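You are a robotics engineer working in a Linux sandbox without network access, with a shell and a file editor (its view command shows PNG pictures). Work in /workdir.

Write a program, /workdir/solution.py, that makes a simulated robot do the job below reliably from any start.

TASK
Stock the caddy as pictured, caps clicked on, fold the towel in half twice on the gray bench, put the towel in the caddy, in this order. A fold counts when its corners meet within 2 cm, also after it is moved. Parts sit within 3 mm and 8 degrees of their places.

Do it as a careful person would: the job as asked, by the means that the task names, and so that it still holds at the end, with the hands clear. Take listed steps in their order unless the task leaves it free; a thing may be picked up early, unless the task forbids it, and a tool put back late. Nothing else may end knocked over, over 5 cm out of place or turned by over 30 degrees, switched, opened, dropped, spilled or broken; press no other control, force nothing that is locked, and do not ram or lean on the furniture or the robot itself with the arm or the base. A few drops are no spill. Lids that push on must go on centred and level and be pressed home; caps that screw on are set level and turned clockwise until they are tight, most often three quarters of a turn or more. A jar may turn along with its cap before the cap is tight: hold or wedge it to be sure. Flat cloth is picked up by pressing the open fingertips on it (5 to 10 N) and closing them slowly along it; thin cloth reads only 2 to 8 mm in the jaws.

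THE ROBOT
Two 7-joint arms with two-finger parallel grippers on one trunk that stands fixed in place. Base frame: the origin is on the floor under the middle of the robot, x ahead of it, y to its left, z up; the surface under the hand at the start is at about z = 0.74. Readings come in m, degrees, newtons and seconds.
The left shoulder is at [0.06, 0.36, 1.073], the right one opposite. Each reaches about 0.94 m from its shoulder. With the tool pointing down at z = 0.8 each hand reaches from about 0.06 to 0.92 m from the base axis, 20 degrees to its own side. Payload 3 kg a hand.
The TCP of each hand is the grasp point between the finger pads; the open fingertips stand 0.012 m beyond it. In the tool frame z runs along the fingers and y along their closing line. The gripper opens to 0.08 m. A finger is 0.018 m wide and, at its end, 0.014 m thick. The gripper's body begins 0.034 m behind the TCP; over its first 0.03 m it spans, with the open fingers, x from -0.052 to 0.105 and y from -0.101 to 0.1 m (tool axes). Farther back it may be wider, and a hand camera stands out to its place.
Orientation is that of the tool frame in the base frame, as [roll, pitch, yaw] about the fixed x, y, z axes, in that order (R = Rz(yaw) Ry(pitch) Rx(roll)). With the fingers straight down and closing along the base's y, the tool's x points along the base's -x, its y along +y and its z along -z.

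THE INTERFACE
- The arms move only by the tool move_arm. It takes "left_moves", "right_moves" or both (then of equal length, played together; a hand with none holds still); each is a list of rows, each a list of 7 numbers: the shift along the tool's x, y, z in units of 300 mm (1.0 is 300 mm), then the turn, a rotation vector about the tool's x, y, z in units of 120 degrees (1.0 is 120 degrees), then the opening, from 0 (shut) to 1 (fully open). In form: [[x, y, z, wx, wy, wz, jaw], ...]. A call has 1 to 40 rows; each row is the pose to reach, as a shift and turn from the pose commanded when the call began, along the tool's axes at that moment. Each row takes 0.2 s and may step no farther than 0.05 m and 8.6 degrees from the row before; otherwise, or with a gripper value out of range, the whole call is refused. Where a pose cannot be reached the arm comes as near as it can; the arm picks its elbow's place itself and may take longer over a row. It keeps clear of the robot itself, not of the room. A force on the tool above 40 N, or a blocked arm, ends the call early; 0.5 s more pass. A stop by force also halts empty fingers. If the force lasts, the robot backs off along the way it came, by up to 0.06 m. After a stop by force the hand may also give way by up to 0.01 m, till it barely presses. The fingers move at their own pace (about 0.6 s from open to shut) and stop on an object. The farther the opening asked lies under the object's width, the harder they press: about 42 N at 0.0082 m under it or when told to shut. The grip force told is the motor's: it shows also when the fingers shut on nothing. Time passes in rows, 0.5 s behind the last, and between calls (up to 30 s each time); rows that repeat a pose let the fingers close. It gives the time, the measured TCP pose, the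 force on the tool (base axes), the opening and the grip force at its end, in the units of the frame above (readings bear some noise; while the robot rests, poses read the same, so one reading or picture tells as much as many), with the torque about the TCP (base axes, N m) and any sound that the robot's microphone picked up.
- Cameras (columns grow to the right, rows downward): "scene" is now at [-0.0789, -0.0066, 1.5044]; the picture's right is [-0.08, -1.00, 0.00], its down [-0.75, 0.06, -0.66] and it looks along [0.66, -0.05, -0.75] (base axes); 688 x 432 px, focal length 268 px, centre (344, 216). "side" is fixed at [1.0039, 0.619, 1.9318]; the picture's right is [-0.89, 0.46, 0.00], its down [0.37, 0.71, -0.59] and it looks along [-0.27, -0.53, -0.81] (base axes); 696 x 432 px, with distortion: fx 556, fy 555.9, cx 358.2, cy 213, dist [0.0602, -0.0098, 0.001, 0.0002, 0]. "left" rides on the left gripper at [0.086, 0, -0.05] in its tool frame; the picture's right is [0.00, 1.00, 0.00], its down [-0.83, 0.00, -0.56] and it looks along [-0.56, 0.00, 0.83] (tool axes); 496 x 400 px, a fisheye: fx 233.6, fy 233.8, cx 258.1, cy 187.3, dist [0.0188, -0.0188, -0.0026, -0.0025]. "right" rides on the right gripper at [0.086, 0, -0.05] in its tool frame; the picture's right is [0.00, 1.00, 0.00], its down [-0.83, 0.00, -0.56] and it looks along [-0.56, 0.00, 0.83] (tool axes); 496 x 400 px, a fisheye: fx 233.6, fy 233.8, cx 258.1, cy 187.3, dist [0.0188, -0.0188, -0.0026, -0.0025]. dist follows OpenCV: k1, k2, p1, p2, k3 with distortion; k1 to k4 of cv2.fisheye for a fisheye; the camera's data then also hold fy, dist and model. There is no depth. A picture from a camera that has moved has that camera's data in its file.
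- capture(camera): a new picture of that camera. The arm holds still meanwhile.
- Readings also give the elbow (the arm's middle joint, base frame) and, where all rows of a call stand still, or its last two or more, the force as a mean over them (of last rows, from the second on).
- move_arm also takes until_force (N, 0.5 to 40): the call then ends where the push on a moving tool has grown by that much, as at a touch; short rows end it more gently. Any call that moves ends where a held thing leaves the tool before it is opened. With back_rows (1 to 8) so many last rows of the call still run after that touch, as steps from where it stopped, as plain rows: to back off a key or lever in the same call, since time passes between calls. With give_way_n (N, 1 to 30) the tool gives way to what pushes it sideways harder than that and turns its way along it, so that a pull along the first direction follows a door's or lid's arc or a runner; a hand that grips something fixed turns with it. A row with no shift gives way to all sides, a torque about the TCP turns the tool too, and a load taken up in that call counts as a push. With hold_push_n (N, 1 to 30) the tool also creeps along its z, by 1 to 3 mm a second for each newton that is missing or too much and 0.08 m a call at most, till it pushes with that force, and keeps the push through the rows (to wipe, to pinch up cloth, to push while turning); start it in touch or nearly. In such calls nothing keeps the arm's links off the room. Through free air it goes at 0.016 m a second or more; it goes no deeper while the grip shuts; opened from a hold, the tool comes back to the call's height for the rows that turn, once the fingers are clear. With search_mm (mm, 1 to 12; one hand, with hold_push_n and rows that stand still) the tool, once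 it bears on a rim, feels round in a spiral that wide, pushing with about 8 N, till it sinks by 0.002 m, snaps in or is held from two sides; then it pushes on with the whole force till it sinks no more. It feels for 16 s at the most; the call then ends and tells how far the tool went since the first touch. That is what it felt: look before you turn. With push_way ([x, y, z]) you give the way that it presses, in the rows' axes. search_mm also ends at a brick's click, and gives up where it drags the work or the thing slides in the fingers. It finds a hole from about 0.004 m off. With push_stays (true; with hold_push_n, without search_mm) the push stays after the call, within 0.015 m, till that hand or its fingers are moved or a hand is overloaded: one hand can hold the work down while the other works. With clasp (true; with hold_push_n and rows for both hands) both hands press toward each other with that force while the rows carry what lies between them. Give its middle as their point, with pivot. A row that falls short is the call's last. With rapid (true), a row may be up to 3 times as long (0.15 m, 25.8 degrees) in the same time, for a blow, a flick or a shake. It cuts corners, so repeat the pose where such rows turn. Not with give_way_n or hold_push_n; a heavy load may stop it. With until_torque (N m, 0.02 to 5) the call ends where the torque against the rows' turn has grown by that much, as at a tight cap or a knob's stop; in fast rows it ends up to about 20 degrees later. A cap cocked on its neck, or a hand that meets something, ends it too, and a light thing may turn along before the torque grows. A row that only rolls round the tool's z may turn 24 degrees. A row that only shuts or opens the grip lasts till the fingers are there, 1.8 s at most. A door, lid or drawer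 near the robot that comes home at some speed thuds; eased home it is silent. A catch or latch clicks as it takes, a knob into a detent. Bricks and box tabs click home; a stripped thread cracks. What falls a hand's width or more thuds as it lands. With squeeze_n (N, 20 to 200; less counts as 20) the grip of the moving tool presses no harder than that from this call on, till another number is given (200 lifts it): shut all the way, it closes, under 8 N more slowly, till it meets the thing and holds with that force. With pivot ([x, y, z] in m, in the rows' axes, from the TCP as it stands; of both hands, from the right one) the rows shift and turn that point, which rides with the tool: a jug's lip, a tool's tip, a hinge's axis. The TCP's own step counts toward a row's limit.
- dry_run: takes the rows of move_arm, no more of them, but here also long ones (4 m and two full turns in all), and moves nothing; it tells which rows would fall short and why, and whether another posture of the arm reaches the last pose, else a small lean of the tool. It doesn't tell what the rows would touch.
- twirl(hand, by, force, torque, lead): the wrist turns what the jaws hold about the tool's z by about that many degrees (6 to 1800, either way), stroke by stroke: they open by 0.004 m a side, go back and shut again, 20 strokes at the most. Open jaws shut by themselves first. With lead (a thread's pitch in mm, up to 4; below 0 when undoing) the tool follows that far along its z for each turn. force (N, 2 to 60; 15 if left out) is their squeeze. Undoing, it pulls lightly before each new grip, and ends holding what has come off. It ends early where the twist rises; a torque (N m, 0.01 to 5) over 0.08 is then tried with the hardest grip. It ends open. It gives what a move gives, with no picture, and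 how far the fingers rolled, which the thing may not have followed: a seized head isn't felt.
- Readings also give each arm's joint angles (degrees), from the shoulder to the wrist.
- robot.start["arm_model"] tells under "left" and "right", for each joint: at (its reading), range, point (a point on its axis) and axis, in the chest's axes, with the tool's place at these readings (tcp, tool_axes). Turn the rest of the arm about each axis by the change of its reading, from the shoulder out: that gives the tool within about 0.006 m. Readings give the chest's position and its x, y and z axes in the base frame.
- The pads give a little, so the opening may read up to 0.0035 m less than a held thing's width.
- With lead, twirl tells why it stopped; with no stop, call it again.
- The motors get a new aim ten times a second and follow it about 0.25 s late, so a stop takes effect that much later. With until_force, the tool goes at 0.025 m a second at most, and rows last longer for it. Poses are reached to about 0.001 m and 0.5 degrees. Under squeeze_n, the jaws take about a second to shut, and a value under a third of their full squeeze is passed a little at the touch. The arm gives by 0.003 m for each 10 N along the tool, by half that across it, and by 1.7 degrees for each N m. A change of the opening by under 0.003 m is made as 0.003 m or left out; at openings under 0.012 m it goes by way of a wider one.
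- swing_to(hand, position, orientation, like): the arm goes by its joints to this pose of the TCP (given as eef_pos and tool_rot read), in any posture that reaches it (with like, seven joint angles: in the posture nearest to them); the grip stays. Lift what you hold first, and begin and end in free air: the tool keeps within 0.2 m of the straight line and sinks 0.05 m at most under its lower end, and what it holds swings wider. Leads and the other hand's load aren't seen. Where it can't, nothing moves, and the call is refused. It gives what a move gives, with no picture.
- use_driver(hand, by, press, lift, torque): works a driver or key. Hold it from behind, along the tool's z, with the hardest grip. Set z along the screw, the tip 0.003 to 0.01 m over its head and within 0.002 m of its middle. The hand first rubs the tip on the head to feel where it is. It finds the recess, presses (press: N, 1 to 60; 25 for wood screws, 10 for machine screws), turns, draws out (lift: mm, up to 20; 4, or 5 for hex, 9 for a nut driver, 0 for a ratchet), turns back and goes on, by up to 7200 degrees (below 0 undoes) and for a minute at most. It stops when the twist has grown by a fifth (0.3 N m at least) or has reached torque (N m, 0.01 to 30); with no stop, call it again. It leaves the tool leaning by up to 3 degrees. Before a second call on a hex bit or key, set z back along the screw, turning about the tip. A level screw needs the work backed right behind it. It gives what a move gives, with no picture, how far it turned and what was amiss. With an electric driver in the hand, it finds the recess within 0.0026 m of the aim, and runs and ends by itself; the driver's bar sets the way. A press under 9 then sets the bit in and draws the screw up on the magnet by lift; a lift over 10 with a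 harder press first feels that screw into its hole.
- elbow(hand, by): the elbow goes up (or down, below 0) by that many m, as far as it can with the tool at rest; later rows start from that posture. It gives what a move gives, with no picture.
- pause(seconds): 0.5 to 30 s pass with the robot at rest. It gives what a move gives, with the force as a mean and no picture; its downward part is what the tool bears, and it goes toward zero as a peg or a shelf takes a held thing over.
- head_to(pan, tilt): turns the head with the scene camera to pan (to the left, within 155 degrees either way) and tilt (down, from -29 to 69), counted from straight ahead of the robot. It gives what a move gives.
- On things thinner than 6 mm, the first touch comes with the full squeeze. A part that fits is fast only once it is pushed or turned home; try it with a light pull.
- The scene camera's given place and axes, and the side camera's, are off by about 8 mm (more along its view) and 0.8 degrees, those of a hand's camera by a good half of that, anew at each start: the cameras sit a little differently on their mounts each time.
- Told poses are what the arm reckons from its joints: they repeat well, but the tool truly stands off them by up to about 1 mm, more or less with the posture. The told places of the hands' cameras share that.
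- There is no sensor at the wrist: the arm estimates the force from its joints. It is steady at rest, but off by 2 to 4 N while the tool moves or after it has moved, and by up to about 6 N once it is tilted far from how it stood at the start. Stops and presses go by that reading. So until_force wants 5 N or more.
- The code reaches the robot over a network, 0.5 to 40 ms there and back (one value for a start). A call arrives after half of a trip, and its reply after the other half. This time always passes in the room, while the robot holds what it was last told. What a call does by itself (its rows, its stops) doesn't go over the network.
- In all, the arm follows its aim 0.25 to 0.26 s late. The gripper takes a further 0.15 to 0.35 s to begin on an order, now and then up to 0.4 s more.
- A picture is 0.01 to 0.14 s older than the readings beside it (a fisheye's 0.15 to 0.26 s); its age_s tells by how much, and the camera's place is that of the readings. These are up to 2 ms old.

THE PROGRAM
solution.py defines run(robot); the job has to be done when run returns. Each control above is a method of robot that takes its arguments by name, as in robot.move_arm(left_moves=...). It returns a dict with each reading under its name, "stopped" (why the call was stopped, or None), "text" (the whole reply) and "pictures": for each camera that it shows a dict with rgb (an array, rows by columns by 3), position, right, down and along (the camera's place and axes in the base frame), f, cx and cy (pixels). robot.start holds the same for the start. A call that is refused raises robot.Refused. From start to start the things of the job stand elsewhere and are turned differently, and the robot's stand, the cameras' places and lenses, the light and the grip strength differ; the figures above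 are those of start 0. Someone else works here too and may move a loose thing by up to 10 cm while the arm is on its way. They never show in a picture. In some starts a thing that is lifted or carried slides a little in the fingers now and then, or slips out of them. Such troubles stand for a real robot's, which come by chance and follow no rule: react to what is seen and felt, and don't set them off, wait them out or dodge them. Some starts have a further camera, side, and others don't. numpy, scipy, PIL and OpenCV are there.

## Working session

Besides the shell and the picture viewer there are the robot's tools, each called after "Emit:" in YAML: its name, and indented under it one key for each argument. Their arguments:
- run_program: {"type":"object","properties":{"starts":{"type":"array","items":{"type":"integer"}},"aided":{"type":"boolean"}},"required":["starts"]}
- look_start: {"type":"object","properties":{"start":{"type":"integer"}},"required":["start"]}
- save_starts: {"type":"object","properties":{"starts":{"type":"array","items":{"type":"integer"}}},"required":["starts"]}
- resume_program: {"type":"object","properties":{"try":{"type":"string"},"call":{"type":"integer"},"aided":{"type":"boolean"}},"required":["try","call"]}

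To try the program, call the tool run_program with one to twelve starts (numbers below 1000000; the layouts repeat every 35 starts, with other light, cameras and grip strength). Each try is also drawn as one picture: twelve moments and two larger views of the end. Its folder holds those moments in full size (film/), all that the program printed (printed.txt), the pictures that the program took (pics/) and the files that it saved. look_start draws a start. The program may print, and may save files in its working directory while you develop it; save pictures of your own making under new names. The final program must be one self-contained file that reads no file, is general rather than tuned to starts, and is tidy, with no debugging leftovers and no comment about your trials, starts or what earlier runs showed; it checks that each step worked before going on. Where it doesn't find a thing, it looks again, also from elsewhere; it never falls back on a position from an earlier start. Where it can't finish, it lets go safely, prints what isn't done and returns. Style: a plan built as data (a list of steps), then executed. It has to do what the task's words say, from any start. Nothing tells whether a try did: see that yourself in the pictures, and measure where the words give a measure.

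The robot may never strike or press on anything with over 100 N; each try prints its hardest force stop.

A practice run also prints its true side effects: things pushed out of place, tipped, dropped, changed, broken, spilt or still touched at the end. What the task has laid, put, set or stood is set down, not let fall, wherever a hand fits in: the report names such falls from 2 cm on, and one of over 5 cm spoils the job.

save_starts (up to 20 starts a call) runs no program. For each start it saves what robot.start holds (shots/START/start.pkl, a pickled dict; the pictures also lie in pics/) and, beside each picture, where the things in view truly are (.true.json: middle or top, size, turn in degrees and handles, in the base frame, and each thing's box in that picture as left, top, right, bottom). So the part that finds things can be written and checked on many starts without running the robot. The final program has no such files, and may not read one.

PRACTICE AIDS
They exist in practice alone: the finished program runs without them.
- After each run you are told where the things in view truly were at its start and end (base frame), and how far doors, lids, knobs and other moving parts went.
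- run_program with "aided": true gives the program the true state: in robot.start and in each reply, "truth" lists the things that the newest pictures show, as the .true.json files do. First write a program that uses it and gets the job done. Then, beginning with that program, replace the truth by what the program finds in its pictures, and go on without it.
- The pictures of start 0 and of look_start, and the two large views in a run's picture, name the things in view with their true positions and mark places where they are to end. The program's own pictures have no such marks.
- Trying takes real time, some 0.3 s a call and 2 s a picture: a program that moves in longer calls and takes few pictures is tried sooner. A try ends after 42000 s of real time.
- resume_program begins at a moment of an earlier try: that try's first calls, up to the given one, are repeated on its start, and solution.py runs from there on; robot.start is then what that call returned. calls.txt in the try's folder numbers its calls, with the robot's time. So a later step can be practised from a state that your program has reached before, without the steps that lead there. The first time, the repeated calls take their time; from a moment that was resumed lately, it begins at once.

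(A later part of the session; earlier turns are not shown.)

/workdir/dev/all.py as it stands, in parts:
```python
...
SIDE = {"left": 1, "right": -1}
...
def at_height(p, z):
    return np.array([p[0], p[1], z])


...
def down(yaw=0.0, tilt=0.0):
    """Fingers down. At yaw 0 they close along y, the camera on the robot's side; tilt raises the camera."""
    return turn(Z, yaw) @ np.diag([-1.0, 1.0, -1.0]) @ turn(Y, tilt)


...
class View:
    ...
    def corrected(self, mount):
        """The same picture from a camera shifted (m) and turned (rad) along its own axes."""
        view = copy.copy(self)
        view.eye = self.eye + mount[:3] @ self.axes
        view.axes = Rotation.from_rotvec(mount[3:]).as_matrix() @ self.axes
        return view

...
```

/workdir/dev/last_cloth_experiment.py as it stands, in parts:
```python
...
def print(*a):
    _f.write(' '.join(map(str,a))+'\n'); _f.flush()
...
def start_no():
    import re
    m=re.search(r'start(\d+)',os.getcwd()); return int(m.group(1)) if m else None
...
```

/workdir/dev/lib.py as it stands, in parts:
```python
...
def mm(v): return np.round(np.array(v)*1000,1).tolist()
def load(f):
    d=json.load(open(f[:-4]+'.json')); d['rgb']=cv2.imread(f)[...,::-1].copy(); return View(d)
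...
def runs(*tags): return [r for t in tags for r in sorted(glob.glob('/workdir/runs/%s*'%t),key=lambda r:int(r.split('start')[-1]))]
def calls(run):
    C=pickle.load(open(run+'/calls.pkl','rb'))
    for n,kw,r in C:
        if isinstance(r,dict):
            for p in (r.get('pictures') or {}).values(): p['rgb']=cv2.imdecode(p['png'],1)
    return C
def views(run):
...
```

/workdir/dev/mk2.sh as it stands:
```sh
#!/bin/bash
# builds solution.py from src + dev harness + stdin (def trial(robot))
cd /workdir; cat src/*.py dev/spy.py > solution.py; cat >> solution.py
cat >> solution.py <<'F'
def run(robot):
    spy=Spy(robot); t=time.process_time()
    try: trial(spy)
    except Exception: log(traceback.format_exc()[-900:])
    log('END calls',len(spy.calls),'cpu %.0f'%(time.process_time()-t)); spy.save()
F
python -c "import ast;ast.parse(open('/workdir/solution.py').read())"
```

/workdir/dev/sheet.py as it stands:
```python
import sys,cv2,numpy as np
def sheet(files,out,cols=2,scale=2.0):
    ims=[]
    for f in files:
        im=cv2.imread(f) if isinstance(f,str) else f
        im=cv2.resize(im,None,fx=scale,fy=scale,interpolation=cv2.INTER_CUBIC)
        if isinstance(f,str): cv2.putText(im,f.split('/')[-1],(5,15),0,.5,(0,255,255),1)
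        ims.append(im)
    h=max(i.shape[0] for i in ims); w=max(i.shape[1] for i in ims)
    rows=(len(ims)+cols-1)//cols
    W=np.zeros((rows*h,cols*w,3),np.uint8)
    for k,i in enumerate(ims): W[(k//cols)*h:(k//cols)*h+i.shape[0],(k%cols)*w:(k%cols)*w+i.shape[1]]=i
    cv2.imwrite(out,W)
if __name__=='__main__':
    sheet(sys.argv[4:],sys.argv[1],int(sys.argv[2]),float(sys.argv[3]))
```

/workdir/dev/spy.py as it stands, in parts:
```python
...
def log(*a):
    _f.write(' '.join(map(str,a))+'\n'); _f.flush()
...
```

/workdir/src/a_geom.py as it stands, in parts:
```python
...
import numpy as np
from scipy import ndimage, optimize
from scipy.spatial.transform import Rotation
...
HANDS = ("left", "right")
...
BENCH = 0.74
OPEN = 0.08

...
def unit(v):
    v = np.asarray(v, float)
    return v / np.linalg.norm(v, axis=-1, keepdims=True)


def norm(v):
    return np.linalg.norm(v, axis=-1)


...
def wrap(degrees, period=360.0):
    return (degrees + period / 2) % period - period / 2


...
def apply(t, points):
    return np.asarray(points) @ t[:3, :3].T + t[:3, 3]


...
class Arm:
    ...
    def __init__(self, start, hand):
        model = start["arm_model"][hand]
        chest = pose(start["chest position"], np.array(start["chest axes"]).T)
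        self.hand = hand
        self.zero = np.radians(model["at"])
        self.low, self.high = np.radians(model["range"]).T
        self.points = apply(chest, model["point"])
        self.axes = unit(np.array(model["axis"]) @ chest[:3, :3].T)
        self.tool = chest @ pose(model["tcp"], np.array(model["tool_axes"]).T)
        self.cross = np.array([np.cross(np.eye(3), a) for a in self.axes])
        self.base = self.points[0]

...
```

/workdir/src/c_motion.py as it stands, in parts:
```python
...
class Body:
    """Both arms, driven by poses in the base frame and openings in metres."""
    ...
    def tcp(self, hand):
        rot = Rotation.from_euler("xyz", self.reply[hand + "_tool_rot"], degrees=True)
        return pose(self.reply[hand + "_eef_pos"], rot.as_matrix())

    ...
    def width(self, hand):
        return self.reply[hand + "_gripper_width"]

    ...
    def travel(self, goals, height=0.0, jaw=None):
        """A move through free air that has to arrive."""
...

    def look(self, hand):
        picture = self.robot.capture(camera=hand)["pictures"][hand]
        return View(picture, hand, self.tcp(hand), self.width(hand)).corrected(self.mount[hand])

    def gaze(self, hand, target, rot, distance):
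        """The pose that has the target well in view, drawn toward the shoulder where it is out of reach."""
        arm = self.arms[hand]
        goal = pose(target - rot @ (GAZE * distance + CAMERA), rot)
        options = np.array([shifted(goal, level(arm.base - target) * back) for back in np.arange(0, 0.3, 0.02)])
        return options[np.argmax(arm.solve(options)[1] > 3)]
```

View /workdir/dev/a.png

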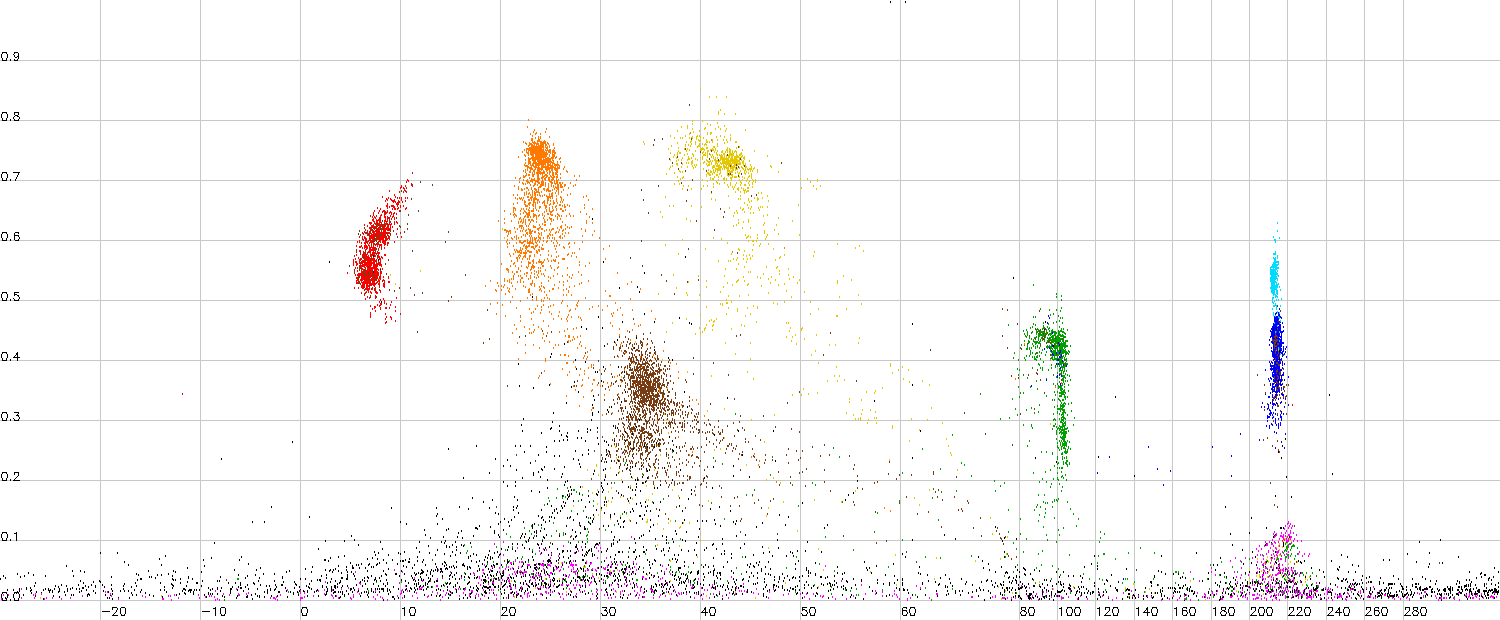

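```bash
cd /workdir && cat > src/b_camera.py <<'E'


# ---------------------------------------------------------------- cameras

CAMERA = np.array([0.086, 0.0, -0.05])

# hue from, hue to, saturation from, saturation to
COLOURS = {"red": (-15, 15, 0.35, 1.1), "orange": (16, 32, 0.38, 1.1), "yellow": (34, 66, 0.47, 1.1),
           "green": (68, 140, 0.17, 1.1), "blue": (195, 235, 0.22, 1.1), "wood": (28, 55, 0.16, 0.5)}


def ramp(value, zero, one):
    return np.clip((value - zero) / (one - zero), 0, 1)


def lookup(image, pixels):
    """An image's values at any array of pixel places; nothing outside of it."""
    flat = np.reshape(pixels, (-1, 2)).astype(np.float32)
    rows = np.resize(flat, (len(flat) // 512 + 1, 512, 2))
    values = cv2.remap(image, rows, None, cv2.INTER_LINEAR).reshape(-1, *image.shape[2:])[:len(flat)]
    return values.reshape(np.shape(pixels)[:-1] + image.shape[2:])


class View:
    """One white-balanced picture with the place and lens of its camera."""

    def __init__(self, picture, hand=None, tool=None, opening=None):
        self.hand, self.tool, self.opening = hand, tool, opening
        self.eye = np.array(picture["position"], float)
        u, _, vt = np.linalg.svd(np.array([picture["right"], picture["down"], picture["along"]], float))
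        self.axes = u @ vt
        self.focal = np.array([picture["f"], picture.get("fy", picture["f"])])
        self.centre = np.array([picture["cx"], picture["cy"]])
        self.fisheye = picture.get("model") == "fisheye"
        self.dist = np.array(picture["dist"][:4]) if self.fisheye else np.zeros(4)
        rgb = cv2.GaussianBlur(np.asarray(picture["rgb"], np.float32) / 255, (0, 0), 0.6)
        high, low = rgb.max(2), rgb.min(2)
        gray = rgb[(high - low < 0.2 * high) & (low > 0.27) & (high < 0.96)]
        cast = np.median(gray / gray.max(1, keepdims=True), 0) if len(gray) > 100 else np.ones(3, np.float32)
        self.rgb = np.minimum(rgb / cast, 1)
        self.maps = {}

    def corrected(self, mount):
        """The same picture from a camera shifted (m) and turned (rad) along its own axes."""
        view = copy.copy(self)
        view.eye = self.eye + mount[:3] @ self.axes
        view.axes = Rotation.from_rotvec(mount[3:]).as_matrix() @ self.axes
        view.maps = {k: v for k, v in self.maps.items() if k != "clear"}
        return view

    def bend(self, angle):
        a, k = angle * angle, self.dist
        return angle * (1 + a * (k[0] + a * (k[1] + a * (k[2] + a * k[3]))))

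    def project(self, points):
        c = (np.asarray(points) - self.eye) @ self.axes.T
        r = np.maximum(np.hypot(c[..., 0], c[..., 1]), 1e-9)
        angle = np.minimum(np.arctan2(r, c[..., 2]), 1.4)
        radius = self.bend(angle) if self.fisheye else np.tan(angle)
        return c[..., :2] * (radius / r)[..., None] * self.focal + self.centre

    def rays(self, pixels):
        d = (np.asarray(pixels, float) - self.centre) / self.focal
        r = np.maximum(norm(d), 1e-9)
        angle = np.arctan(r)
        if self.fisheye:
            table = np.linspace(0, 1.4, 400)
            angle = np.interp(r, self.bend(table), table)
        return np.concatenate([d * (np.sin(angle) / r)[..., None], np.cos(angle)[..., None]], -1) @ self.axes

    def on_plane(self, pixels, z):
        d = self.rays(pixels)
        return self.eye + d * ((z - self.eye[2]) / np.minimum(d[..., 2], -1e-3))[..., None]

    def sample(self, name, points):
        return lookup(self.map(name), self.project(points))

    def map(self, name):
        """How well each pixel fits a colour's name, from 0 to 1."""
        if name not in self.maps:
            self.maps[name] = (self.uncovered() if name == "clear" else self.likeness(name)).astype(np.float32)
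        return self.maps[name]

    def likeness(self, name):
        hue, saturation, value = cv2.split(cv2.cvtColor(self.rgb, cv2.COLOR_RGB2HSV))
        if name == "light":
            return value
        if name in ("black", "white"):
            around = cv2.morphologyEx(cv2.blur(value, (3, 3)), cv2.MORPH_CLOSE, np.ones((61, 61), np.uint8))
            share = value / (cv2.blur(around, (15, 15)) + 0.01)
            if name == "white":
                return ramp(share, 0.6, 1.0) * ramp(saturation, 0.3, 0.2)
            return ramp(share, 0.85, 0.45) * ramp(saturation * (value + 0.1), 0.17, 0.11)
        first, last, low, high = COLOURS[name]
        off = abs(wrap(hue - (first + last) / 2)) - (last - first) / 2
        return (ramp(off, 2, -2) * ramp(saturation, low - 0.06, low + 0.06) * ramp(saturation, high + 0.05, high - 0.05)
                * ramp(value, 0.06, 0.14))

    def uncovered(self):
        """1 where neither the gripper nor the lens's rim is in the picture."""
        clear = np.zeros(self.rgb.shape[:2], np.uint8)
        if self.hand is None:
            return clear + 1
        cv2.circle(clear, tuple(self.centre.astype(int).tolist()), 238, 1, -1)
        half = self.opening / 2
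        links = [[(half - 0.0005, 0.009), (half + 0.015, 0.009), (half + 0.015, -0.01), (half - 0.0005, -0.01)],
                 [(half + 0.008, -0.008), (half + 0.016, -0.008), (half + 0.027, -0.024), (half + 0.027, -0.04),
                  (half + 0.01, -0.04)]]
        solids = [[(x, s * y, z) for x in (-0.0095, 0.0095) for y, z in link] for link in links for s in (-1, 1)]
        solids += [[(x, y + dy, -0.0335) for x in (-0.1, 0.0) for dy in (0, 0.02)] + [(0.02, y + dy, z)
                   for dy in (0, 0.02) for z in (-0.036, -0.1)] for y in np.arange(-0.14, 0.14, 0.02)]
        for solid in solids:
            corners = self.project(apply(self.tool, solid)).round().astype(np.int32)
            cv2.fillConvexPoly(clear, cv2.convexHull(corners), 0)
        return cv2.erode(clear, np.ones((3, 3), np.uint8), borderValue=0)

    def edges(self, colour, pixels, normals, reach, covered=False):
        """How far out along each normal the colour ends, and how sure that is."""
        steps = np.arange(-reach - 2, reach + 2.01, 0.5)
        lines = pixels[:, None] + normals[:, None] * steps[:, None]
        rgb, own = lookup(self.rgb, lines), lookup(self.map(colour), lines)
        jump = norm(rgb[:, 6:-2] - rgb[:, 2:-6])
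        fall = np.clip(own[:, :-8] - own[:, 8:], 0, 1)
        if not covered:
            clear = lookup(self.map("clear"), lines) > 0.9
            fall = fall * clear[:, :-8] * clear[:, 8:]
        steps = steps[4:-4]
        best = np.argmax(np.sqrt(jump) * fall * (1 - 0.4 * (steps / reach) ** 2), 1)
        each = np.arange(len(pixels))
        near = abs(steps - steps[best, None]) <= 1.5
        peak = (jump * near).max(1, keepdims=True)
        share = np.maximum(jump - 0.7 * peak, 0) * near + 1e-9 * near
        return share @ steps / share.sum(1), ramp(peak[:, 0], 0.02, 0.08) * ramp(fall[each, best], 0.05, 0.4)

    def outline(self, colour, least=400):
        """Pixels and outward normals along the free rim of the colour's largest patch."""
        mask = cv2.morphologyEx((self.map(colour) > 0.5).astype(np.uint8), cv2.MORPH_OPEN, np.ones((3, 3), np.uint8))
        rims = [r for r in cv2.findContours(mask, cv2.RETR_EXTERNAL, cv2.CHAIN_APPROX_NONE)[0]
                if cv2.contourArea(r) > least]
        if not rims:
            return np.zeros((0, 2)), np.zeros((0, 2))
        rim = ndimage.gaussian_filter1d(max(rims, key=cv2.contourArea)[:, 0].astype(float), 2, 0, mode="wrap")
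        along = unit(np.roll(rim, -2, 0) - np.roll(rim, 2, 0) + 1e-9)
        normals = along[:, ::-1] * [-1, 1]
        offset, sure = self.edges(colour, rim, normals, 3)
        free = (sure > 0.5) & (lookup(self.map("clear"), rim + 5 * normals) > 0.9)
        return (rim + normals * offset[:, None])[free], normals[free]


# ---------------------------------------------------------------- the hand cameras' mounts

# Edges of the open finger pads in the tool frame, and the ways that lead off the pads.
PAD_EDGES = np.array([(0.009, s * y, z) for s in (-1, 1) for y, z in
                      [(PAD_Y, z) for z in np.linspace(-0.005, 0.005, 9)] +
                      [(y, PAD_Z) for y in np.linspace(0.0425, 0.047, 6)]])
PAD_WAYS = np.array([way for s in (-1, 1) for way in [s * Y] * 9 + [Z] * 6])


def calibrate(views):
    """The error of a hand camera's mount, from its own open fingers and the flat towel's rim in several views."""
    fingers = views[0].corrected(np.zeros(6))
    fingers.rgb = np.mean([v.rgb / v.rgb.mean() / 2 for v in views], 0)
    fingers.maps = {"pad": -np.log(fingers.rgb.mean(2) + 0.02)}
    pads, ways = apply(fingers.tool, PAD_EDGES), PAD_WAYS @ fingers.tool[:3, :3].T
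    shifts = np.mgrid[-12:12.1, -12:12.1, -25:25.1].reshape(3, -1).T / 1000
    seen = pads - (shifts @ fingers.axes)[:, None]
    contrast = np.clip(fingers.sample("pad", seen - 0.001 * ways) - fingers.sample("pad", seen + 0.001 * ways), -1, 0.8)
    mount = np.r_[shifts[np.argmax(contrast.sum(1))], 0, 0, 0]
    rims = [(v, *v.outline("orange")) for v in views]
    rims = [rim for rim in rims if len(rim[1]) > 50]

    def on_bench(mount, out=0.0):
        return [v.corrected(mount).on_plane(px + out * n, BENCH + 0.002)[:, :2] for v, px, n in rims]

    for limit in (0.012, 0.005, 0.003):
        view = fingers.corrected(mount)
        pixels = view.project(pads)
        normals = unit(view.project(pads + 0.001 * ways) - pixels)
        offset, sure = view.edges("pad", pixels, normals, 4, covered=True)
        marks = pixels + normals * offset[:, None]
        places = on_bench(mount)
        across = [unit(ndimage.gaussian_filter1d(p, 3, 0, order=1)[:, ::-1] + 1e-12) * [1, -1] for p in places]
        scales = [abs(np.sum((q - p) * a, 1)) for p, q, a in zip(places, on_bench(mount, 1.0), across)]
        pairs = []
        for i, j in itertools.permutations(range(len(rims)), 2):
            gap, k = spatial.cKDTree(places[j]).query(places[i])
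            alike = np.nonzero((gap < limit) & (np.sum(across[i] * across[j][k], 1) > 0.9))[0][::3]
            pairs.append((i, j, alike, k[alike]))

        def errors(mount):
            now = on_bench(mount)
            rim = [np.sum((now[i][a] - now[j][b]) * across[j][b], 1) / np.hypot(scales[i][a], scales[j][b])
                   for i, j, a, b in pairs]
            own = np.sum((fingers.corrected(mount).project(pads) - marks) * normals, 1) * sure
            return np.concatenate(rim + [np.tile(own, 20), mount / 0.01])

        mount = optimize.least_squares(errors, mount, loss="soft_l1", f_scale=0.5, x_scale=0.001).x
    DEBUG.append((np.median(abs(errors(mount))),sure.mean()))
    return mount
E
sed -i 's/^from scipy import ndimage, optimize/from scipy import ndimage, optimize, spatial/; s/^OPEN = 0.08/OPEN = 0.08\nPAD_Y,PAD_Z=0.049,0.008\nDEBUG=[]/' src/a_geom.py
sed -i '/^CAMERA = /d' src/c_motion.py
cat > dev/t_cal3.py <<'E'
exec(open('/workdir/dev/lib.py').read())
M0=pickle.load(open('dev/mounts.pkl','rb')); M={}; D=[]
for R in runs('039'):
    V,C=views(R); o=[]
    for h in HANDS:
        W=[v for v in V if v.hand==h][:6]; t=time.time()
        m=calibrate(W); M[R,h]=m; d=m-M0[R,h]; D.append(d)
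        o.append('%s %s %s r%.2f %.2f'%(h[0],mm(d[:3]),np.degrees(d[3:6]).round(2),*DEBUG[-1]))
    print(R[-2:],*o)
print(time.time()-t,mm(np.median(D,0)),mm(np.std(D,0)),'mean',mm(np.mean(list(M.values()),0)))
pickle.dump(M,open('dev/mounts2.pkl','wb'))
v=W[1].corrected(m); cv2.imwrite('dev/a.png',np.hstack([v.rgb[...,::-1]*(.6+.4*v.map('clear')[...,None])*255 for v in [W[1].corrected(m),W[4].corrected(m)]]))
E
python dev/t_cal3.py
```

```text
44 l [-0.9, -1.3, -0.7] [ 0.29 -0.12 -0.07] r0.21 1.00 r [-1.3, -1.0, -0.0] [ 0.18 -0.2  -0.06] r0.23 1.00
49 l [-0.9, -0.3, 0.0] [ 0.06 -0.16  0.08] r0.23 1.00 r [-0.9, -0.7, -0.5] [ 0.12 -0.14 -0.04] r0.19 1.00
51 l [-1.5, 0.1, -0.0] [ 0.02 -0.25 -0.1 ] r0.26 1.00 r [-0.4, 0.3, -0.7] [-0.01 -0.05 -0.07] r0.12 1.00
58 l [-0.2, -0.7, -0.9] [ 0.22 -0.01 -0.07] r0.14 1.00 r [-0.0, -0.2, -0.6] [ 0.07 -0.01  0.03] r0.15 1.00
59 l [0.5, -0.0, 0.1] [ 0.04  0.11 -0.  ] r0.23 1.00 r [-0.1, -1.5, 0.2] [ 0.26 -0.   -0.07] r0.29 1.00
60 l [0.4, -0.6, -0.3] [0.15 0.07 0.07] r0.14 1.00 r [-0.6, -0.6, -0.6] [ 0.14 -0.09  0.07] r0.19 1.00
64 l [0.6, -2.6, -0.7] [ 0.61  0.15 -0.07] r0.18 1.00 r [-1.3, -0.7, 0.4] [ 0.1  -0.19 -0.02] r0.25 1.00
65 l [-2.0, 3.2, -0.1] [-0.66 -0.37 -0.07] r0.28 1.00 r [-0.5, -2.1, -0.6] [ 0.35 -0.06 -0.14] r0.25 1.00
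67 l [-1.8, -0.3, -0.3] [ 0.02 -0.32 -0.01] r0.23 1.00 r [0.3, 0.3, -0.8] [-0.01  0.05  0.09] r0.18 1.00
69 l [-1.5, 2.5, 1.8] [-0.46 -0.2  -0.04] r0.26 1.00 r [-1.0, -0.8, -0.0] [ 0.1  -0.15  0.02] r0.29 1.00
70 l [-0.1, 1.0, 0.1] [-0.18 -0.03  0.03] r0.17 1.00 r [-1.1, -2.0, 0.4] [ 0.26 -0.2   0.02] r0.25 1.00
77 l [-1.5, -0.4, 0.4] [ 0.07 -0.21 -0.1 ] r0.21 1.00 r [-0.9, -0.6, 0.0] [ 0.1  -0.14 -0.  ] r0.21 1.00
0.8762607574462891 [-0.9, -0.6, -0.0, 1.7, -2.3, -0.5] [0.7, 1.3, 0.6, 4.2, 2.3, 1.1] mean [0.1, 0.8, -1.4, 0.8, -1.1, 0.3][ WARN:0@21.540] global loadsave.cpp:1063 imwrite_ Unsupported depth image for selected encoder is fallbacked to CV_8U.
```

View /workdir/dev/a.png

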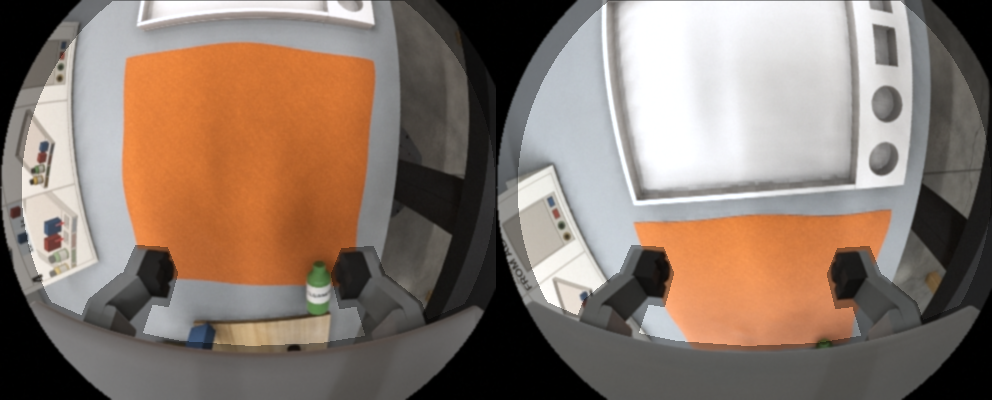

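```bash
cd /workdir && python - <<'E'
s=open('/workdir/src/c_motion.py').read()
s=s.replace('''    def look(self, hand):
        picture = self.robot.capture(camera=hand)["pictures"][hand]
        return View(picture, hand, self.tcp(hand), self.width(hand)).corrected(self.mount[hand])''','''    def rest(self):
        self.reply = self.robot.pause(seconds=0.5)

    def look(self, hand):
        """A picture of the hand's camera, taken once the arm has come to rest."""
        self.rest()
        picture = self.robot.capture(camera=hand)["pictures"][hand]
        return View(picture, hand, self.tcp(hand), self.width(hand)).corrected(self.mount[hand])''')
open('/workdir/src/c_motion.py','w').write(s)
E
dev/mk2.sh <<'E'
def trial(r):
    b=Body(r)
    T=r.capture(camera='scene')['truth']
    c=np.array([t for t in T if t['name']=='towel'][0]['centre'])
    S=[((-.04,.31),(-.04,-.03),0,10,.29),((-.04,.31),(-.02,-.03),90,10,.29),((-.04,.29),(0,-.05),175,15,.29),
       ((-.06,.12),(-.08,-.25),170,0,.23),((.0,.10),(0,-.25),85,20,.24),((-.08,.14),(-.08,-.25),0,0,.23)]
    for l,q,yaw,tilt,d in S:
        b.travel({h:b.gaze(h,c+[*p,0],down(-SIDE[h]*yaw,tilt),d) for h,p in zip(HANDS,(l,q))})
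        for h in HANDS: b.look(h)
    b.travel({'right':b.gaze('right',c+[-.14,-.33,.024],down(20,15),.15)}); b.look('right')
    G={(t['name'],tuple(t['centre'])):t for cl in r.calls if isinstance(cl[2],dict) for t in cl[2].get('truth') or [] if 'centre' in t}
    caps=[np.array(k[1]) for k in G if 'cap' in k[0]][:2]
    for yaw in (0,-120):
      for k,p in enumerate(caps):
        b.travel({'left':b.gaze('left',p,down(yaw,-12),.20)},.87); b.look('left')
    p=np.array([k[1] for k in G if ('polish','cleaner')[start_no()%2] in k[0]][0])
    b.travel({'left':b.gaze('left',at_height(p,.76),down(-100,5),.19)},.87); b.look('left')
E
```

```text
(no output)
```

Emit:
run_program:
  starts: [79,94,95,99,102,104]
  aided: true

```text
start 79: the program ran to its end; ended at 54 s after 49 calls; force stops 0; side effects: none; picture: runs/040_start79/film.png
truly, at the start (base frame, m): polish bottle middle [0.606, -0.011, 0.759], turned -1.0 degrees; cleaner bottle middle [0.711, 0.123, 0.758], turned -91.0 degrees; red buffing block middle [0.507, 0.228, 0.782], turned -15.0 degrees; blue buffing block middle [0.506, 0.13, 0.782], turned 61.0 degrees; black bottle cap middle [0.408, 0.203, 0.76], turned -133.0 degrees; black bottle cap middle [0.463, 0.026, 0.748], turned 7.0 degrees; towel middle [0.567, -0.17, 0.741], its own corners [[0.393, 0.009, 0.741], [0.392, -0.333, 0.741], [0.733, -0.343, 0.741], [0.734, 0.001, 0.741]], 100% lying open; gray bench top [0.747, -0.17, 0.74], turned 90.0 degrees; caddy top [0.581, -0.5, 0.746], turned -90.0 degrees; caddy middle [0.552, -0.5, 0.752], turned -90.0 degrees; care goods board middle [0.527, 0.15, 0.746], turned -90.0 degrees
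truly, at the end (base frame, m): polish bottle middle [0.606, -0.011, 0.759], turned -1.0 degrees; cleaner bottle middle [0.711, 0.123, 0.758], turned -91.0 degrees; red buffing block middle [0.507, 0.228, 0.782], turned -15.0 degrees; blue buffing block middle [0.506, 0.13, 0.782], turned 61.0 degrees; black bottle cap middle [0.408, 0.203, 0.76], turned -133.0 degrees; black bottle cap middle [0.463, 0.026, 0.748], turned 7.0 degrees; towel middle [0.567, -0.17, 0.741], its own corners [[0.393, 0.009, 0.741], [0.392, -0.333, 0.741], [0.733, -0.343, 0.741], [0.734, 0.001, 0.741]], 100% lying open; gray bench top [0.747, -0.17, 0.74], turned 90.0 degrees; caddy top [0.581, -0.5, 0.746], turned -90.0 degrees; caddy middle [0.552, -0.5, 0.752], turned -90.0 degrees; care goods board middle [0.527, 0.15, 0.746], turned -90.0 degrees; towel tub middle [0.723, 0.331, 0.77], turned -84.0 degrees; care kit leaflet middle [0.901, -0.127, 0.873], turned -83.0 degrees

start 94: the program ran to its end; ended at 55 s after 49 calls; force stops 0; side effects: none; picture: runs/040_start94/film.png
truly, at the start (base frame, m): polish bottle middle [0.501, -0.102, 0.759], turned 171.0 degrees; cleaner bottle middle [0.419, -0.019, 0.795], turned 136.0 degrees; red buffing block middle [0.524, 0.066, 0.782], turned -49.0 degrees; blue buffing block middle [0.399, 0.046, 0.782], turned -11.0 degrees; black bottle cap middle [0.613, 0.083, 0.753], turned -94.0 degrees; black bottle cap middle [0.345, -0.024, 0.754], turned 49.0 degrees; towel middle [0.517, -0.271, 0.741], its own corners [[0.343, -0.091, 0.741], [0.342, -0.433, 0.741], [0.683, -0.443, 0.741], [0.684, -0.1, 0.741]], 100% lying open; gray bench top [0.697, -0.27, 0.74], turned 90.0 degrees; caddy top [0.531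, -0.6, 0.746], turned -90.0 degrees; caddy middle [0.502, -0.6, 0.752], turned -90.0 degrees; care goods board middle [0.477, 0.05, 0.746], turned -90.0 degrees; towel tub middle [0.794, 0.191, 0.77], turned -64.0 degrees
truly, at the end (base frame, m): polish bottle middle [0.501, -0.102, 0.759], turned 171.0 degrees; cleaner bottle middle [0.419, -0.019, 0.795], turned 136.0 degrees; red buffing block middle [0.524, 0.066, 0.782], turned -49.0 degrees; blue buffing block middle [0.399, 0.046, 0.782], turned -11.0 degrees; black bottle cap middle [0.613, 0.083, 0.753], turned -94.0 degrees; black bottle cap middle [0.345, -0.024, 0.754], turned 49.0 degrees; towel middle [0.517, -0.271, 0.741], its own corners [[0.343, -0.091, 0.741], [0.342, -0.433, 0.741], [0.683, -0.443, 0.741], [0.684, -0.1, 0.741]], 100% lying open; gray bench top [0.697, -0.27, 0.74], turned 90.0 degrees; caddy top [0.531, -0.6, 0.746], turned -90.0 degrees; caddy middle [0.502, -0.6, 0.752], turned -90.0 degrees; care goods board middle [0.477, 0.05, 0.746], turned -90.0 degrees; towel tub middle [0.794, 0.191, 0.77], turned -64.0 degrees; care kit leaflet middle [0.889, -0.335, 0.873], turned -104.0 degrees

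start 95: the program ran to its end; ended at 56 s after 49 calls; force stops 0; side effects: none; picture: runs/040_start95/film.png
truly, at the start (base frame, m): polish bottle middle [0.607, 0.09, 0.795], turned -90.0 degrees; cleaner bottle middle [0.565, 0.026, 0.795], turned -80.0 degrees; red buffing block middle [0.487, 0.123, 0.782], turned -176.0 degrees; blue buffing block middle [0.45, 0.03, 0.782], turned 157.0 degrees; black bottle cap middle [0.395, 0.028, 0.754], turned 76.0 degrees; black bottle cap middle [0.599, 0.17, 0.748], turned 3.0 degrees; towel middle [0.567, -0.27, 0.741], its own corners [[0.393, -0.091, 0.741], [0.392, -0.433, 0.741], [0.733, -0.443, 0.741], [0.734, -0.099, 0.741]], 100% lying open; gray bench top [0.747, -0.27, 0.74], turned 90.0 degrees; caddy top [0.581, -0.6, 0.746], turned -90.0 degrees; care goods board middle [0.527, 0.05, 0.746], turned -90.0 degrees; caddy middle [0.552, -0.6, 0.752], turned -90.0 degrees; towel tub middle [0.799, 0.186, 0.77], turned -102.0 degrees
truly, at the end (base frame, m): polish bottle middle [0.607, 0.09, 0.795], turned -90.0 degrees; cleaner bottle middle [0.565, 0.026, 0.795], turned -80.0 degrees; red buffing block middle [0.487, 0.123, 0.782], turned -176.0 degrees; blue buffing block middle [0.45, 0.03, 0.782], turned 157.0 degrees; black bottle cap middle [0.395, 0.028, 0.754], turned 76.0 degrees; black bottle cap middle [0.599, 0.17, 0.748], turned 3.0 degrees; towel middle [0.567, -0.27, 0.741], its own corners [[0.393, -0.091, 0.741], [0.392, -0.433, 0.741], [0.733, -0.443, 0.741], [0.734, -0.099, 0.741]], 100% lying open; gray bench top [0.747, -0.27, 0.74], turned 90.0 degrees; caddy top [0.581, -0.6, 0.746], turned -90.0 degrees; caddy middle [0.552, -0.6, 0.752],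 turned -90.0 degrees; care goods board middle [0.527, 0.05, 0.746], turned -90.0 degrees; towel tub middle [0.799, 0.186, 0.77], turned -102.0 degrees; care kit leaflet middle [0.894, -0.272, 0.873], turned -106.0 degrees

start 99: the program ran to its end; ended at 55 s after 49 calls; force stops 0; side effects: none; picture: runs/040_start99/film.png
truly, at the start (base frame, m): polish bottle middle [0.689, 0.29, 0.795], turned -120.0 degrees; cleaner bottle middle [0.53, 0.092, 0.759], turned 3.0 degrees; red buffing block middle [0.797, 0.329, 0.76], turned -94.0 degrees; blue buffing block middle [0.531, 0.269, 0.782], turned -130.0 degrees; black bottle cap middle [0.529, 0.323, 0.76], turned -173.0 degrees; black bottle cap middle [0.68, 0.189, 0.76], turned -102.0 degrees; towel middle [0.667, -0.071, 0.741], its own corners [[0.493, 0.109, 0.741], [0.492, -0.233, 0.741], [0.833, -0.243, 0.741], [0.834, 0.1, 0.741]], 100% lying open; gray bench top [0.847, -0.07, 0.74], turned 90.0 degrees; caddy top [0.681, -0.4, 0.746], turned -90.0 degrees; care goods board middle [0.631, 0.262, 0.746], turned -86.0 degrees; caddy middle [0.652, -0.4, 0.752], turned -90.0 degrees; towel tub middle [0.921, 0.402, 0.77], turned -108.0 degrees
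truly, at the end (base frame, m): polish bottle middle [0.689, 0.29, 0.795], turned -120.0 degrees; cleaner bottle middle [0.53, 0.092, 0.759], turned 3.0 degrees; red buffing block middle [0.797, 0.329, 0.76], turned -94.0 degrees; blue buffing block middle [0.531, 0.269, 0.782], turned -130.0 degrees; black bottle cap middle [0.529, 0.323, 0.76], turned -173.0 degrees; black bottle cap middle [0.68, 0.189, 0.76], turned -102.0 degrees; towel middle [0.667, -0.071, 0.741], its own corners [[0.493, 0.109, 0.741], [0.492, -0.233, 0.741], [0.833, -0.243, 0.741], [0.834, 0.1, 0.741]], 100% lying open; gray bench top [0.847, -0.07, 0.74], turned 90.0 degrees; caddy top [0.681, -0.4, 0.746], turned -90.0 degrees; caddy middle [0.652, -0.4, 0.752], turned -90.0 degrees; care goods board middle [0.631, 0.262, 0.746], turned -86.0 degrees

start 102: the program ran to its end; ended at 47 s after 38 calls; force stops 0; side effects: none; picture: runs/040_start102/film.png
truly, at the start (base frame, m): polish bottle middle [0.428, 0.132, 0.795], turned 167.0 degrees; cleaner bottle middle [0.586, 0.048, 0.758], turned -104.0 degrees; red buffing block middle [0.44, 0.239, 0.76], turned -104.0 degrees; blue buffing block middle [0.359, 0.14, 0.782], turned -153.0 degrees; black bottle cap middle [0.301, 0.176, 0.754], turned -78.0 degrees; black bottle cap middle [0.459, 0.005, 0.754], turned 8.0 degrees; towel middle [0.467, -0.22, 0.741], its own corners [[0.293, -0.041, 0.741], [0.292, -0.383, 0.741], [0.633, -0.393, 0.741], [0.634, -0.049, 0.741]], 100% lying open; gray bench top [0.647, -0.22, 0.74], turned 90.0 degrees; caddy top [0.481, -0.55, 0.746], turned -90.0 degrees; caddy middle [0.452, -0.55, 0.752], turned -90.0 degrees; care goods board middle [0.419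, 0.109, 0.746], turned -104.0 degrees; towel tub middle [0.71, 0.244, 0.77], turned -114.0 degrees; care kit leaflet middle [0.826, -0.329, 0.873], turned -104.0 degrees
truly, at the end (base frame, m): polish bottle middle [0.428, 0.132, 0.795], turned 167.0 degrees; cleaner bottle middle [0.586, 0.048, 0.758], turned -104.0 degrees; red buffing block middle [0.44, 0.239, 0.76], turned -104.0 degrees; blue buffing block middle [0.359, 0.14, 0.782], turned -153.0 degrees; black bottle cap middle [0.301, 0.176, 0.754], turned -78.0 degrees; black bottle cap middle [0.459, 0.005, 0.754], turned 8.0 degrees; towel middle [0.467, -0.22, 0.741], its own corners [[0.293, -0.041, 0.741], [0.292, -0.383, 0.741], [0.633, -0.393, 0.741], [0.634, -0.049, 0.741]], 100% lying open; gray bench top [0.647, -0.22, 0.74], turned 90.0 degrees; caddy top [0.481, -0.55, 0.746], turned -90.0 degrees; caddy middle [0.452, -0.55, 0.752], turned -90.0 degrees; care goods board middle [0.419, 0.109, 0.746], turned -104.0 degrees

start 104: the program ran to its end; ended at 54 s after 49 calls; force stops 0; side effects: none; picture: runs/040_start104/film.png
truly, at the start (base frame, m): polish bottle middle [0.711, 0.197, 0.795], turned 30.0 degrees; cleaner bottle middle [0.682, 0.001, 0.759], turned -9.0 degrees; red buffing block middle [0.618, 0.129, 0.782], turned 85.0 degrees; blue buffing block middle [0.612, 0.011, 0.754], turned -177.0 degrees; black bottle cap middle [0.694, 0.132, 0.76], turned 55.0 degrees; black bottle cap middle [0.521, 0.273, 0.748], turned -79.0 degrees; towel middle [0.667, -0.171, 0.741], its own corners [[0.494, 0.009, 0.741], [0.492, -0.333, 0.741], [0.833, -0.343, 0.741], [0.834, 0.0, 0.741]], 100% lying open; gray bench top [0.847, -0.17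, 0.74], turned 90.0 degrees; caddy top [0.681, -0.5, 0.746], turned -90.0 degrees; care goods board middle [0.613, 0.151, 0.746], turned -88.0 degrees; caddy middle [0.652, -0.5, 0.752], turned -90.0 degrees; towel tub middle [0.858, 0.345, 0.77], turned -82.0 degrees
truly, at the end (base frame, m): polish bottle middle [0.711, 0.197, 0.795], turned 30.0 degrees; cleaner bottle middle [0.682, 0.001, 0.759], turned -9.0 degrees; red buffing block middle [0.618, 0.129, 0.782], turned 85.0 degrees; blue buffing block middle [0.612, 0.011, 0.754], turned -177.0 degrees; black bottle cap middle [0.694, 0.132, 0.76], turned 55.0 degrees; black bottle cap middle [0.521, 0.273, 0.748], turned -79.0 degrees; towel middle [0.667, -0.171, 0.741], its own corners [[0.494, 0.009, 0.741], [0.492, -0.333, 0.741], [0.833, -0.343, 0.741], [0.834, 0.0, 0.741]], 100% lying open; gray bench top [0.847, -0.17, 0.74], turned 90.0 degrees; caddy top [0.681, -0.5, 0.746], turned -90.0 degrees; caddy middle [0.652, -0.5, 0.752], turned -90.0 degrees; care goods board middle [0.613, 0.151, 0.746], turned -88.0 degrees; towel tub middle [0.858, 0.345, 0.77], turned -82.0 degrees
```

```bash
cd /workdir && cat runs/040_start102/log.txt | cut -c1-300 | tail -12; sed -i "s/runs('039')/runs('040')/; s/d=m-M0\[R,h\]/d=m/; /^v=W/d" dev/t_cal3.py && python dev/t_cal3.py; python - <<'E'
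exec(open('/workdir/dev/lib.py').read())
C=calls(runs('040')[0])
for i in range(1,14):
    n,kw,r=C[i]
    if 'left_eef_pos' in r: print(n,r['left_eef_pos'],r['left_tool_rot'],r['right_eef_pos'],r['right_tool_rot'])
E
```

```text
         ~~~~~^^^^^
  File "solution.py", line 504, in trial
    b.travel({'left':b.gaze('left',p,down(yaw,-12),.20)},.87); b.look('left')
    ~~~~~~~~^^^^^^^^^^^^^^^^^^^^^^^^^^^^^^^^^^^^^^^^^^^^^^^^^
  File "solution.py", line 426, in travel
    self.unwind(hand, goal)
    ~~~~~~~~~~~^^^^^^^^^^^^
  File "solution.py", line 442, in unwind
    raise Trouble(f"the {hand} hand fell short")
<run_path>.Trouble: the left hand fell short

END calls 39 cpu 1
79 l [8.8, -2.7, 8.0] [ 0.6   0.46 -0.21] r0.19 1.00 r [-1.6, 9.1, -4.9] [-0.4  -0.1  -0.31] r0.16 1.00
94 l [-3.9, -1.1, -5.2] [-0.43  0.14  0.16] r0.25 1.00 r [4.3, 6.0, -8.5] [-0.15 -0.62 -0.55] r0.14 1.00
95 l [-1.9, -2.1, 2.5] [-0.01  0.11  0.1 ] r0.15 1.00 r [-4.3, -1.0, -10.3] [ 0.09 -0.03  0.  ] r0.14 1.00
99 l [2.0, -5.0, -2.5] [0.18 0.22 0.29] r0.25 1.00 r [-2.8, 0.5, 4.4] [-0.4  -0.25 -0.01] r0.13 1.00
02 l [2.7, 4.5, -7.1] [-0.12 -0.26 -0.1 ] r0.20 1.00 r [-1.5, 7.2, 6.8] [-0.08 -0.19 -0.33] r0.19 1.00
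04 l [-5.4, 4.6, -1.1] [-0.01 -0.18  0.06] r0.21 1.00 r [-0.9, 3.5, 0.5] [ 0.27 -0.37 -0.9 ] r0.13 1.00
0.6081371307373047 [-1.6, 2.0, -1.8, -0.8, -2.4, -1.0] [3.9, 4.3, 5.8, 5.1, 4.9, 5.6] mean [-0.4, 2.0, -1.4, -0.7, -1.5, -2.6]
move_arm [0.5226, 0.1405, 0.9555] [180.0, -10.0, 179.9] [0.5223, -0.1996, 0.956] [-179.9, -9.9, 179.9]
pause [0.5224, 0.1403, 0.9556] [180.0, -10.0, 179.9] [0.5223, -0.1999, 0.9561] [-179.9, -9.9, 179.9]
pause [0.5224, 0.1403, 0.9555] [180.0, -10.0, 179.9] [0.5223, -0.1999, 0.9561] [-179.9, -9.9, 179.9]
move_arm [0.5271, 0.1434, 0.9561] [179.8, -10.2, 90.1] [0.5472, -0.2048, 0.9555] [179.9, -9.8, -90.0]
pause [0.5272, 0.1434, 0.9561] [179.8, -10.1, 90.2] [0.5473, -0.2047, 0.9555] [179.9, -9.8, -90.0]
pause [0.5272, 0.1434, 0.9561] [179.8, -10.1, 90.2] [0.5472, -0.2047, 0.9555] [179.9, -9.8, -90.0]
move_arm [0.5124, 0.1192, 0.9565] [179.8, -14.8, 5.0] [0.5526, -0.2184, 0.9559] [180.0, -15.1, -4.9]
pause [0.5124, 0.1192, 0.9565] [179.9, -14.8, 5.0] [0.5526, -0.2182, 0.9559] [180.0, -15.1, -5.0]
```

```bash
cd /workdir && cat > dev/t_cal4.py <<'E'
exec(open('/workdir/dev/lib.py').read())
src=open('/workdir/src/b_camera.py').read(); src=src[src.index('def calibrate'):].replace('def calibrate','def cal0').replace('np.tile(own, 20)','own*0.01').replace("DEBUG.append((np.median(abs(errors(mount))),sure.mean()))","e=errors(mount); o=e[-36:-6]*100; DEBUG.append((np.median(abs(e)),o[:9].mean(),o[15:24].mean(),o[9:15].mean(),o[24:].mean()))")
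exec(src); A=[]
for R in runs('040'):
    V,C=views(R); o=[]
    for h in HANDS:
        W=[v for v in V if v.hand==h][:6]; m=cal0(W); A.append(DEBUG[-1]); m1=calibrate(W)
        o.append('%s %s d%s %s'%(h[0],np.round(A[-1],2),mm((m1-m)[:3]),np.degrees((m1-m)[3:]).round(2)))
    print(R[-2:],*o)
print(np.mean(A,0),np.std(A,0))
E
python dev/t_cal4.py; python - <<'E'
exec(open('/workdir/dev/lib.py').read())
C=calls(runs('040_start102')[0])
for n,kw,r in C[-4:]: print(n,r.get('left_eef_pos'),r.get('left_tool_rot'),r.get('left_joint angles'),r.get('left_elbow'),kw.get('position'),kw.get('like'))
print(C[0][2]['arm_model']['left']['range'])
E
cut -c1-400 runs/040_start102/log.txt | head -5
```

```text
79 l [ 0.17 -1.16 -1.04  0.42  0.65] d[-0.0, 0.2, 0.8] [-0.06  0.01  0.01] r [ 0.14 -0.54 -2.13 -1.19 -0.97] d[-0.6, 0.9, 0.6] [-0.16 -0.1   0.  ]
94 l [ 0.12 -2.39 -2.61 -2.81 -1.99] d[0.0, 2.1, 0.8] [-0.4   0.01 -0.  ] r [ 0.12  0.89 -1.66  0.59 -0.13] d[-0.8, 0.0, 0.2] [-0.   -0.12 -0.05]
95 l [ 0.13  1.23 -1.18  0.7   0.81] d[-0.7, -0.3, 0.3] [ 0.04 -0.13 -0.01] r [ 0.12 -0.26  0.    0.95  0.73] d[0.1, -0.3, 0.3] [0.04 0.01 0.  ]
99 l [ 0.13  0.66 -3.73 -0.46 -0.37] d[-1.2, 0.8, 0.7] [-0.16 -0.16 -0.08] r [ 0.1   0.17 -1.12  0.42  0.25] d[-0.4, 0.1, 0.4] [-0.02 -0.06 -0.01]
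02 l [ 0.14 -0.69 -0.9   0.29  1.11] d[-0.2, 0.0, 0.8] [-0.02 -0.02  0.03] r [ 0.11 -0.6  -1.76  0.57  0.78] d[-0.4, 0.2, 0.9] [-0.06 -0.08  0.02]
04 l [ 0.12 -0.44 -3.58 -1.49 -1.44] d[-0.8, 1.4, 0.9] [-0.26 -0.09 -0.07] r [ 0.1   1.27 -1.73  0.34  0.26] d[-0.9, -0.0, 0.2] [ 0.01 -0.15 -0.02]
[ 0.1251 -0.1546 -1.7875 -0.1399 -0.0255] [0.0185 1.0222 1.0474 1.0861 0.9448]
move_arm [0.2749, 0.1677, 0.881] [-179.7, 11.6, -179.6] [-8.4, -72.5, 87.1, 173.9, 85.9, 61.3, -2.0] [-0.2251, 0.234, 1.172] None None
move_arm [0.2753, 0.1675, 0.97] [-179.6, 11.6, -179.5] [-7.5, -83.4, 66.2, 171.6, 65.8, 75.3, 0.5] [-0.2379, 0.245, 1.142] None None
swing_to [0.2724, 0.176, 0.9699] [-180.0, 11.7, -180.0] [87.7, -67.3, -51.0, 173.6, -61.5, 70.2, 86.6] [0.113, 0.6339, 1.2428] [0.27201518499222366, 0.176, 0.97] [44.313824980411354, -49.2827033416527, -0.08599589446122745, 178.6966076849047, -12.468913213071513, 42.59682948670317, 52.832063072137366]
move_arm [0.2719, 0.1763, 0.9638] [-179.9, 11.7, -179.9] [90.7, -70.1, -54.7, 173.6, -65.3, 73.2, 88.8] [0.1311, 0.6401, 1.225] None None
[[-164.0, 164.0], [-99.0, 99.0], [-164.0, 164.0], [6.0, 174.0], [-164.0, 164.0], [-33.0, 179.0], [-209.0, 119.0]]
  #35 t41 move_arm left hand out of reach, approached as far as the arm can: row 10 (row 10: joint 4 at its end (1 is at the shoulder); short by 0.009 m and 0.0 degrees)
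  #38 t47 move_arm left hand out of reach, approached as far as the arm can: row 1 (row 1: the arm would meet the robot's body; short by 0.024 m and 0.0 degrees)
Traceback (most recent call last):
  File "solution.py", line 509, in run
    try: trial(spy)
```

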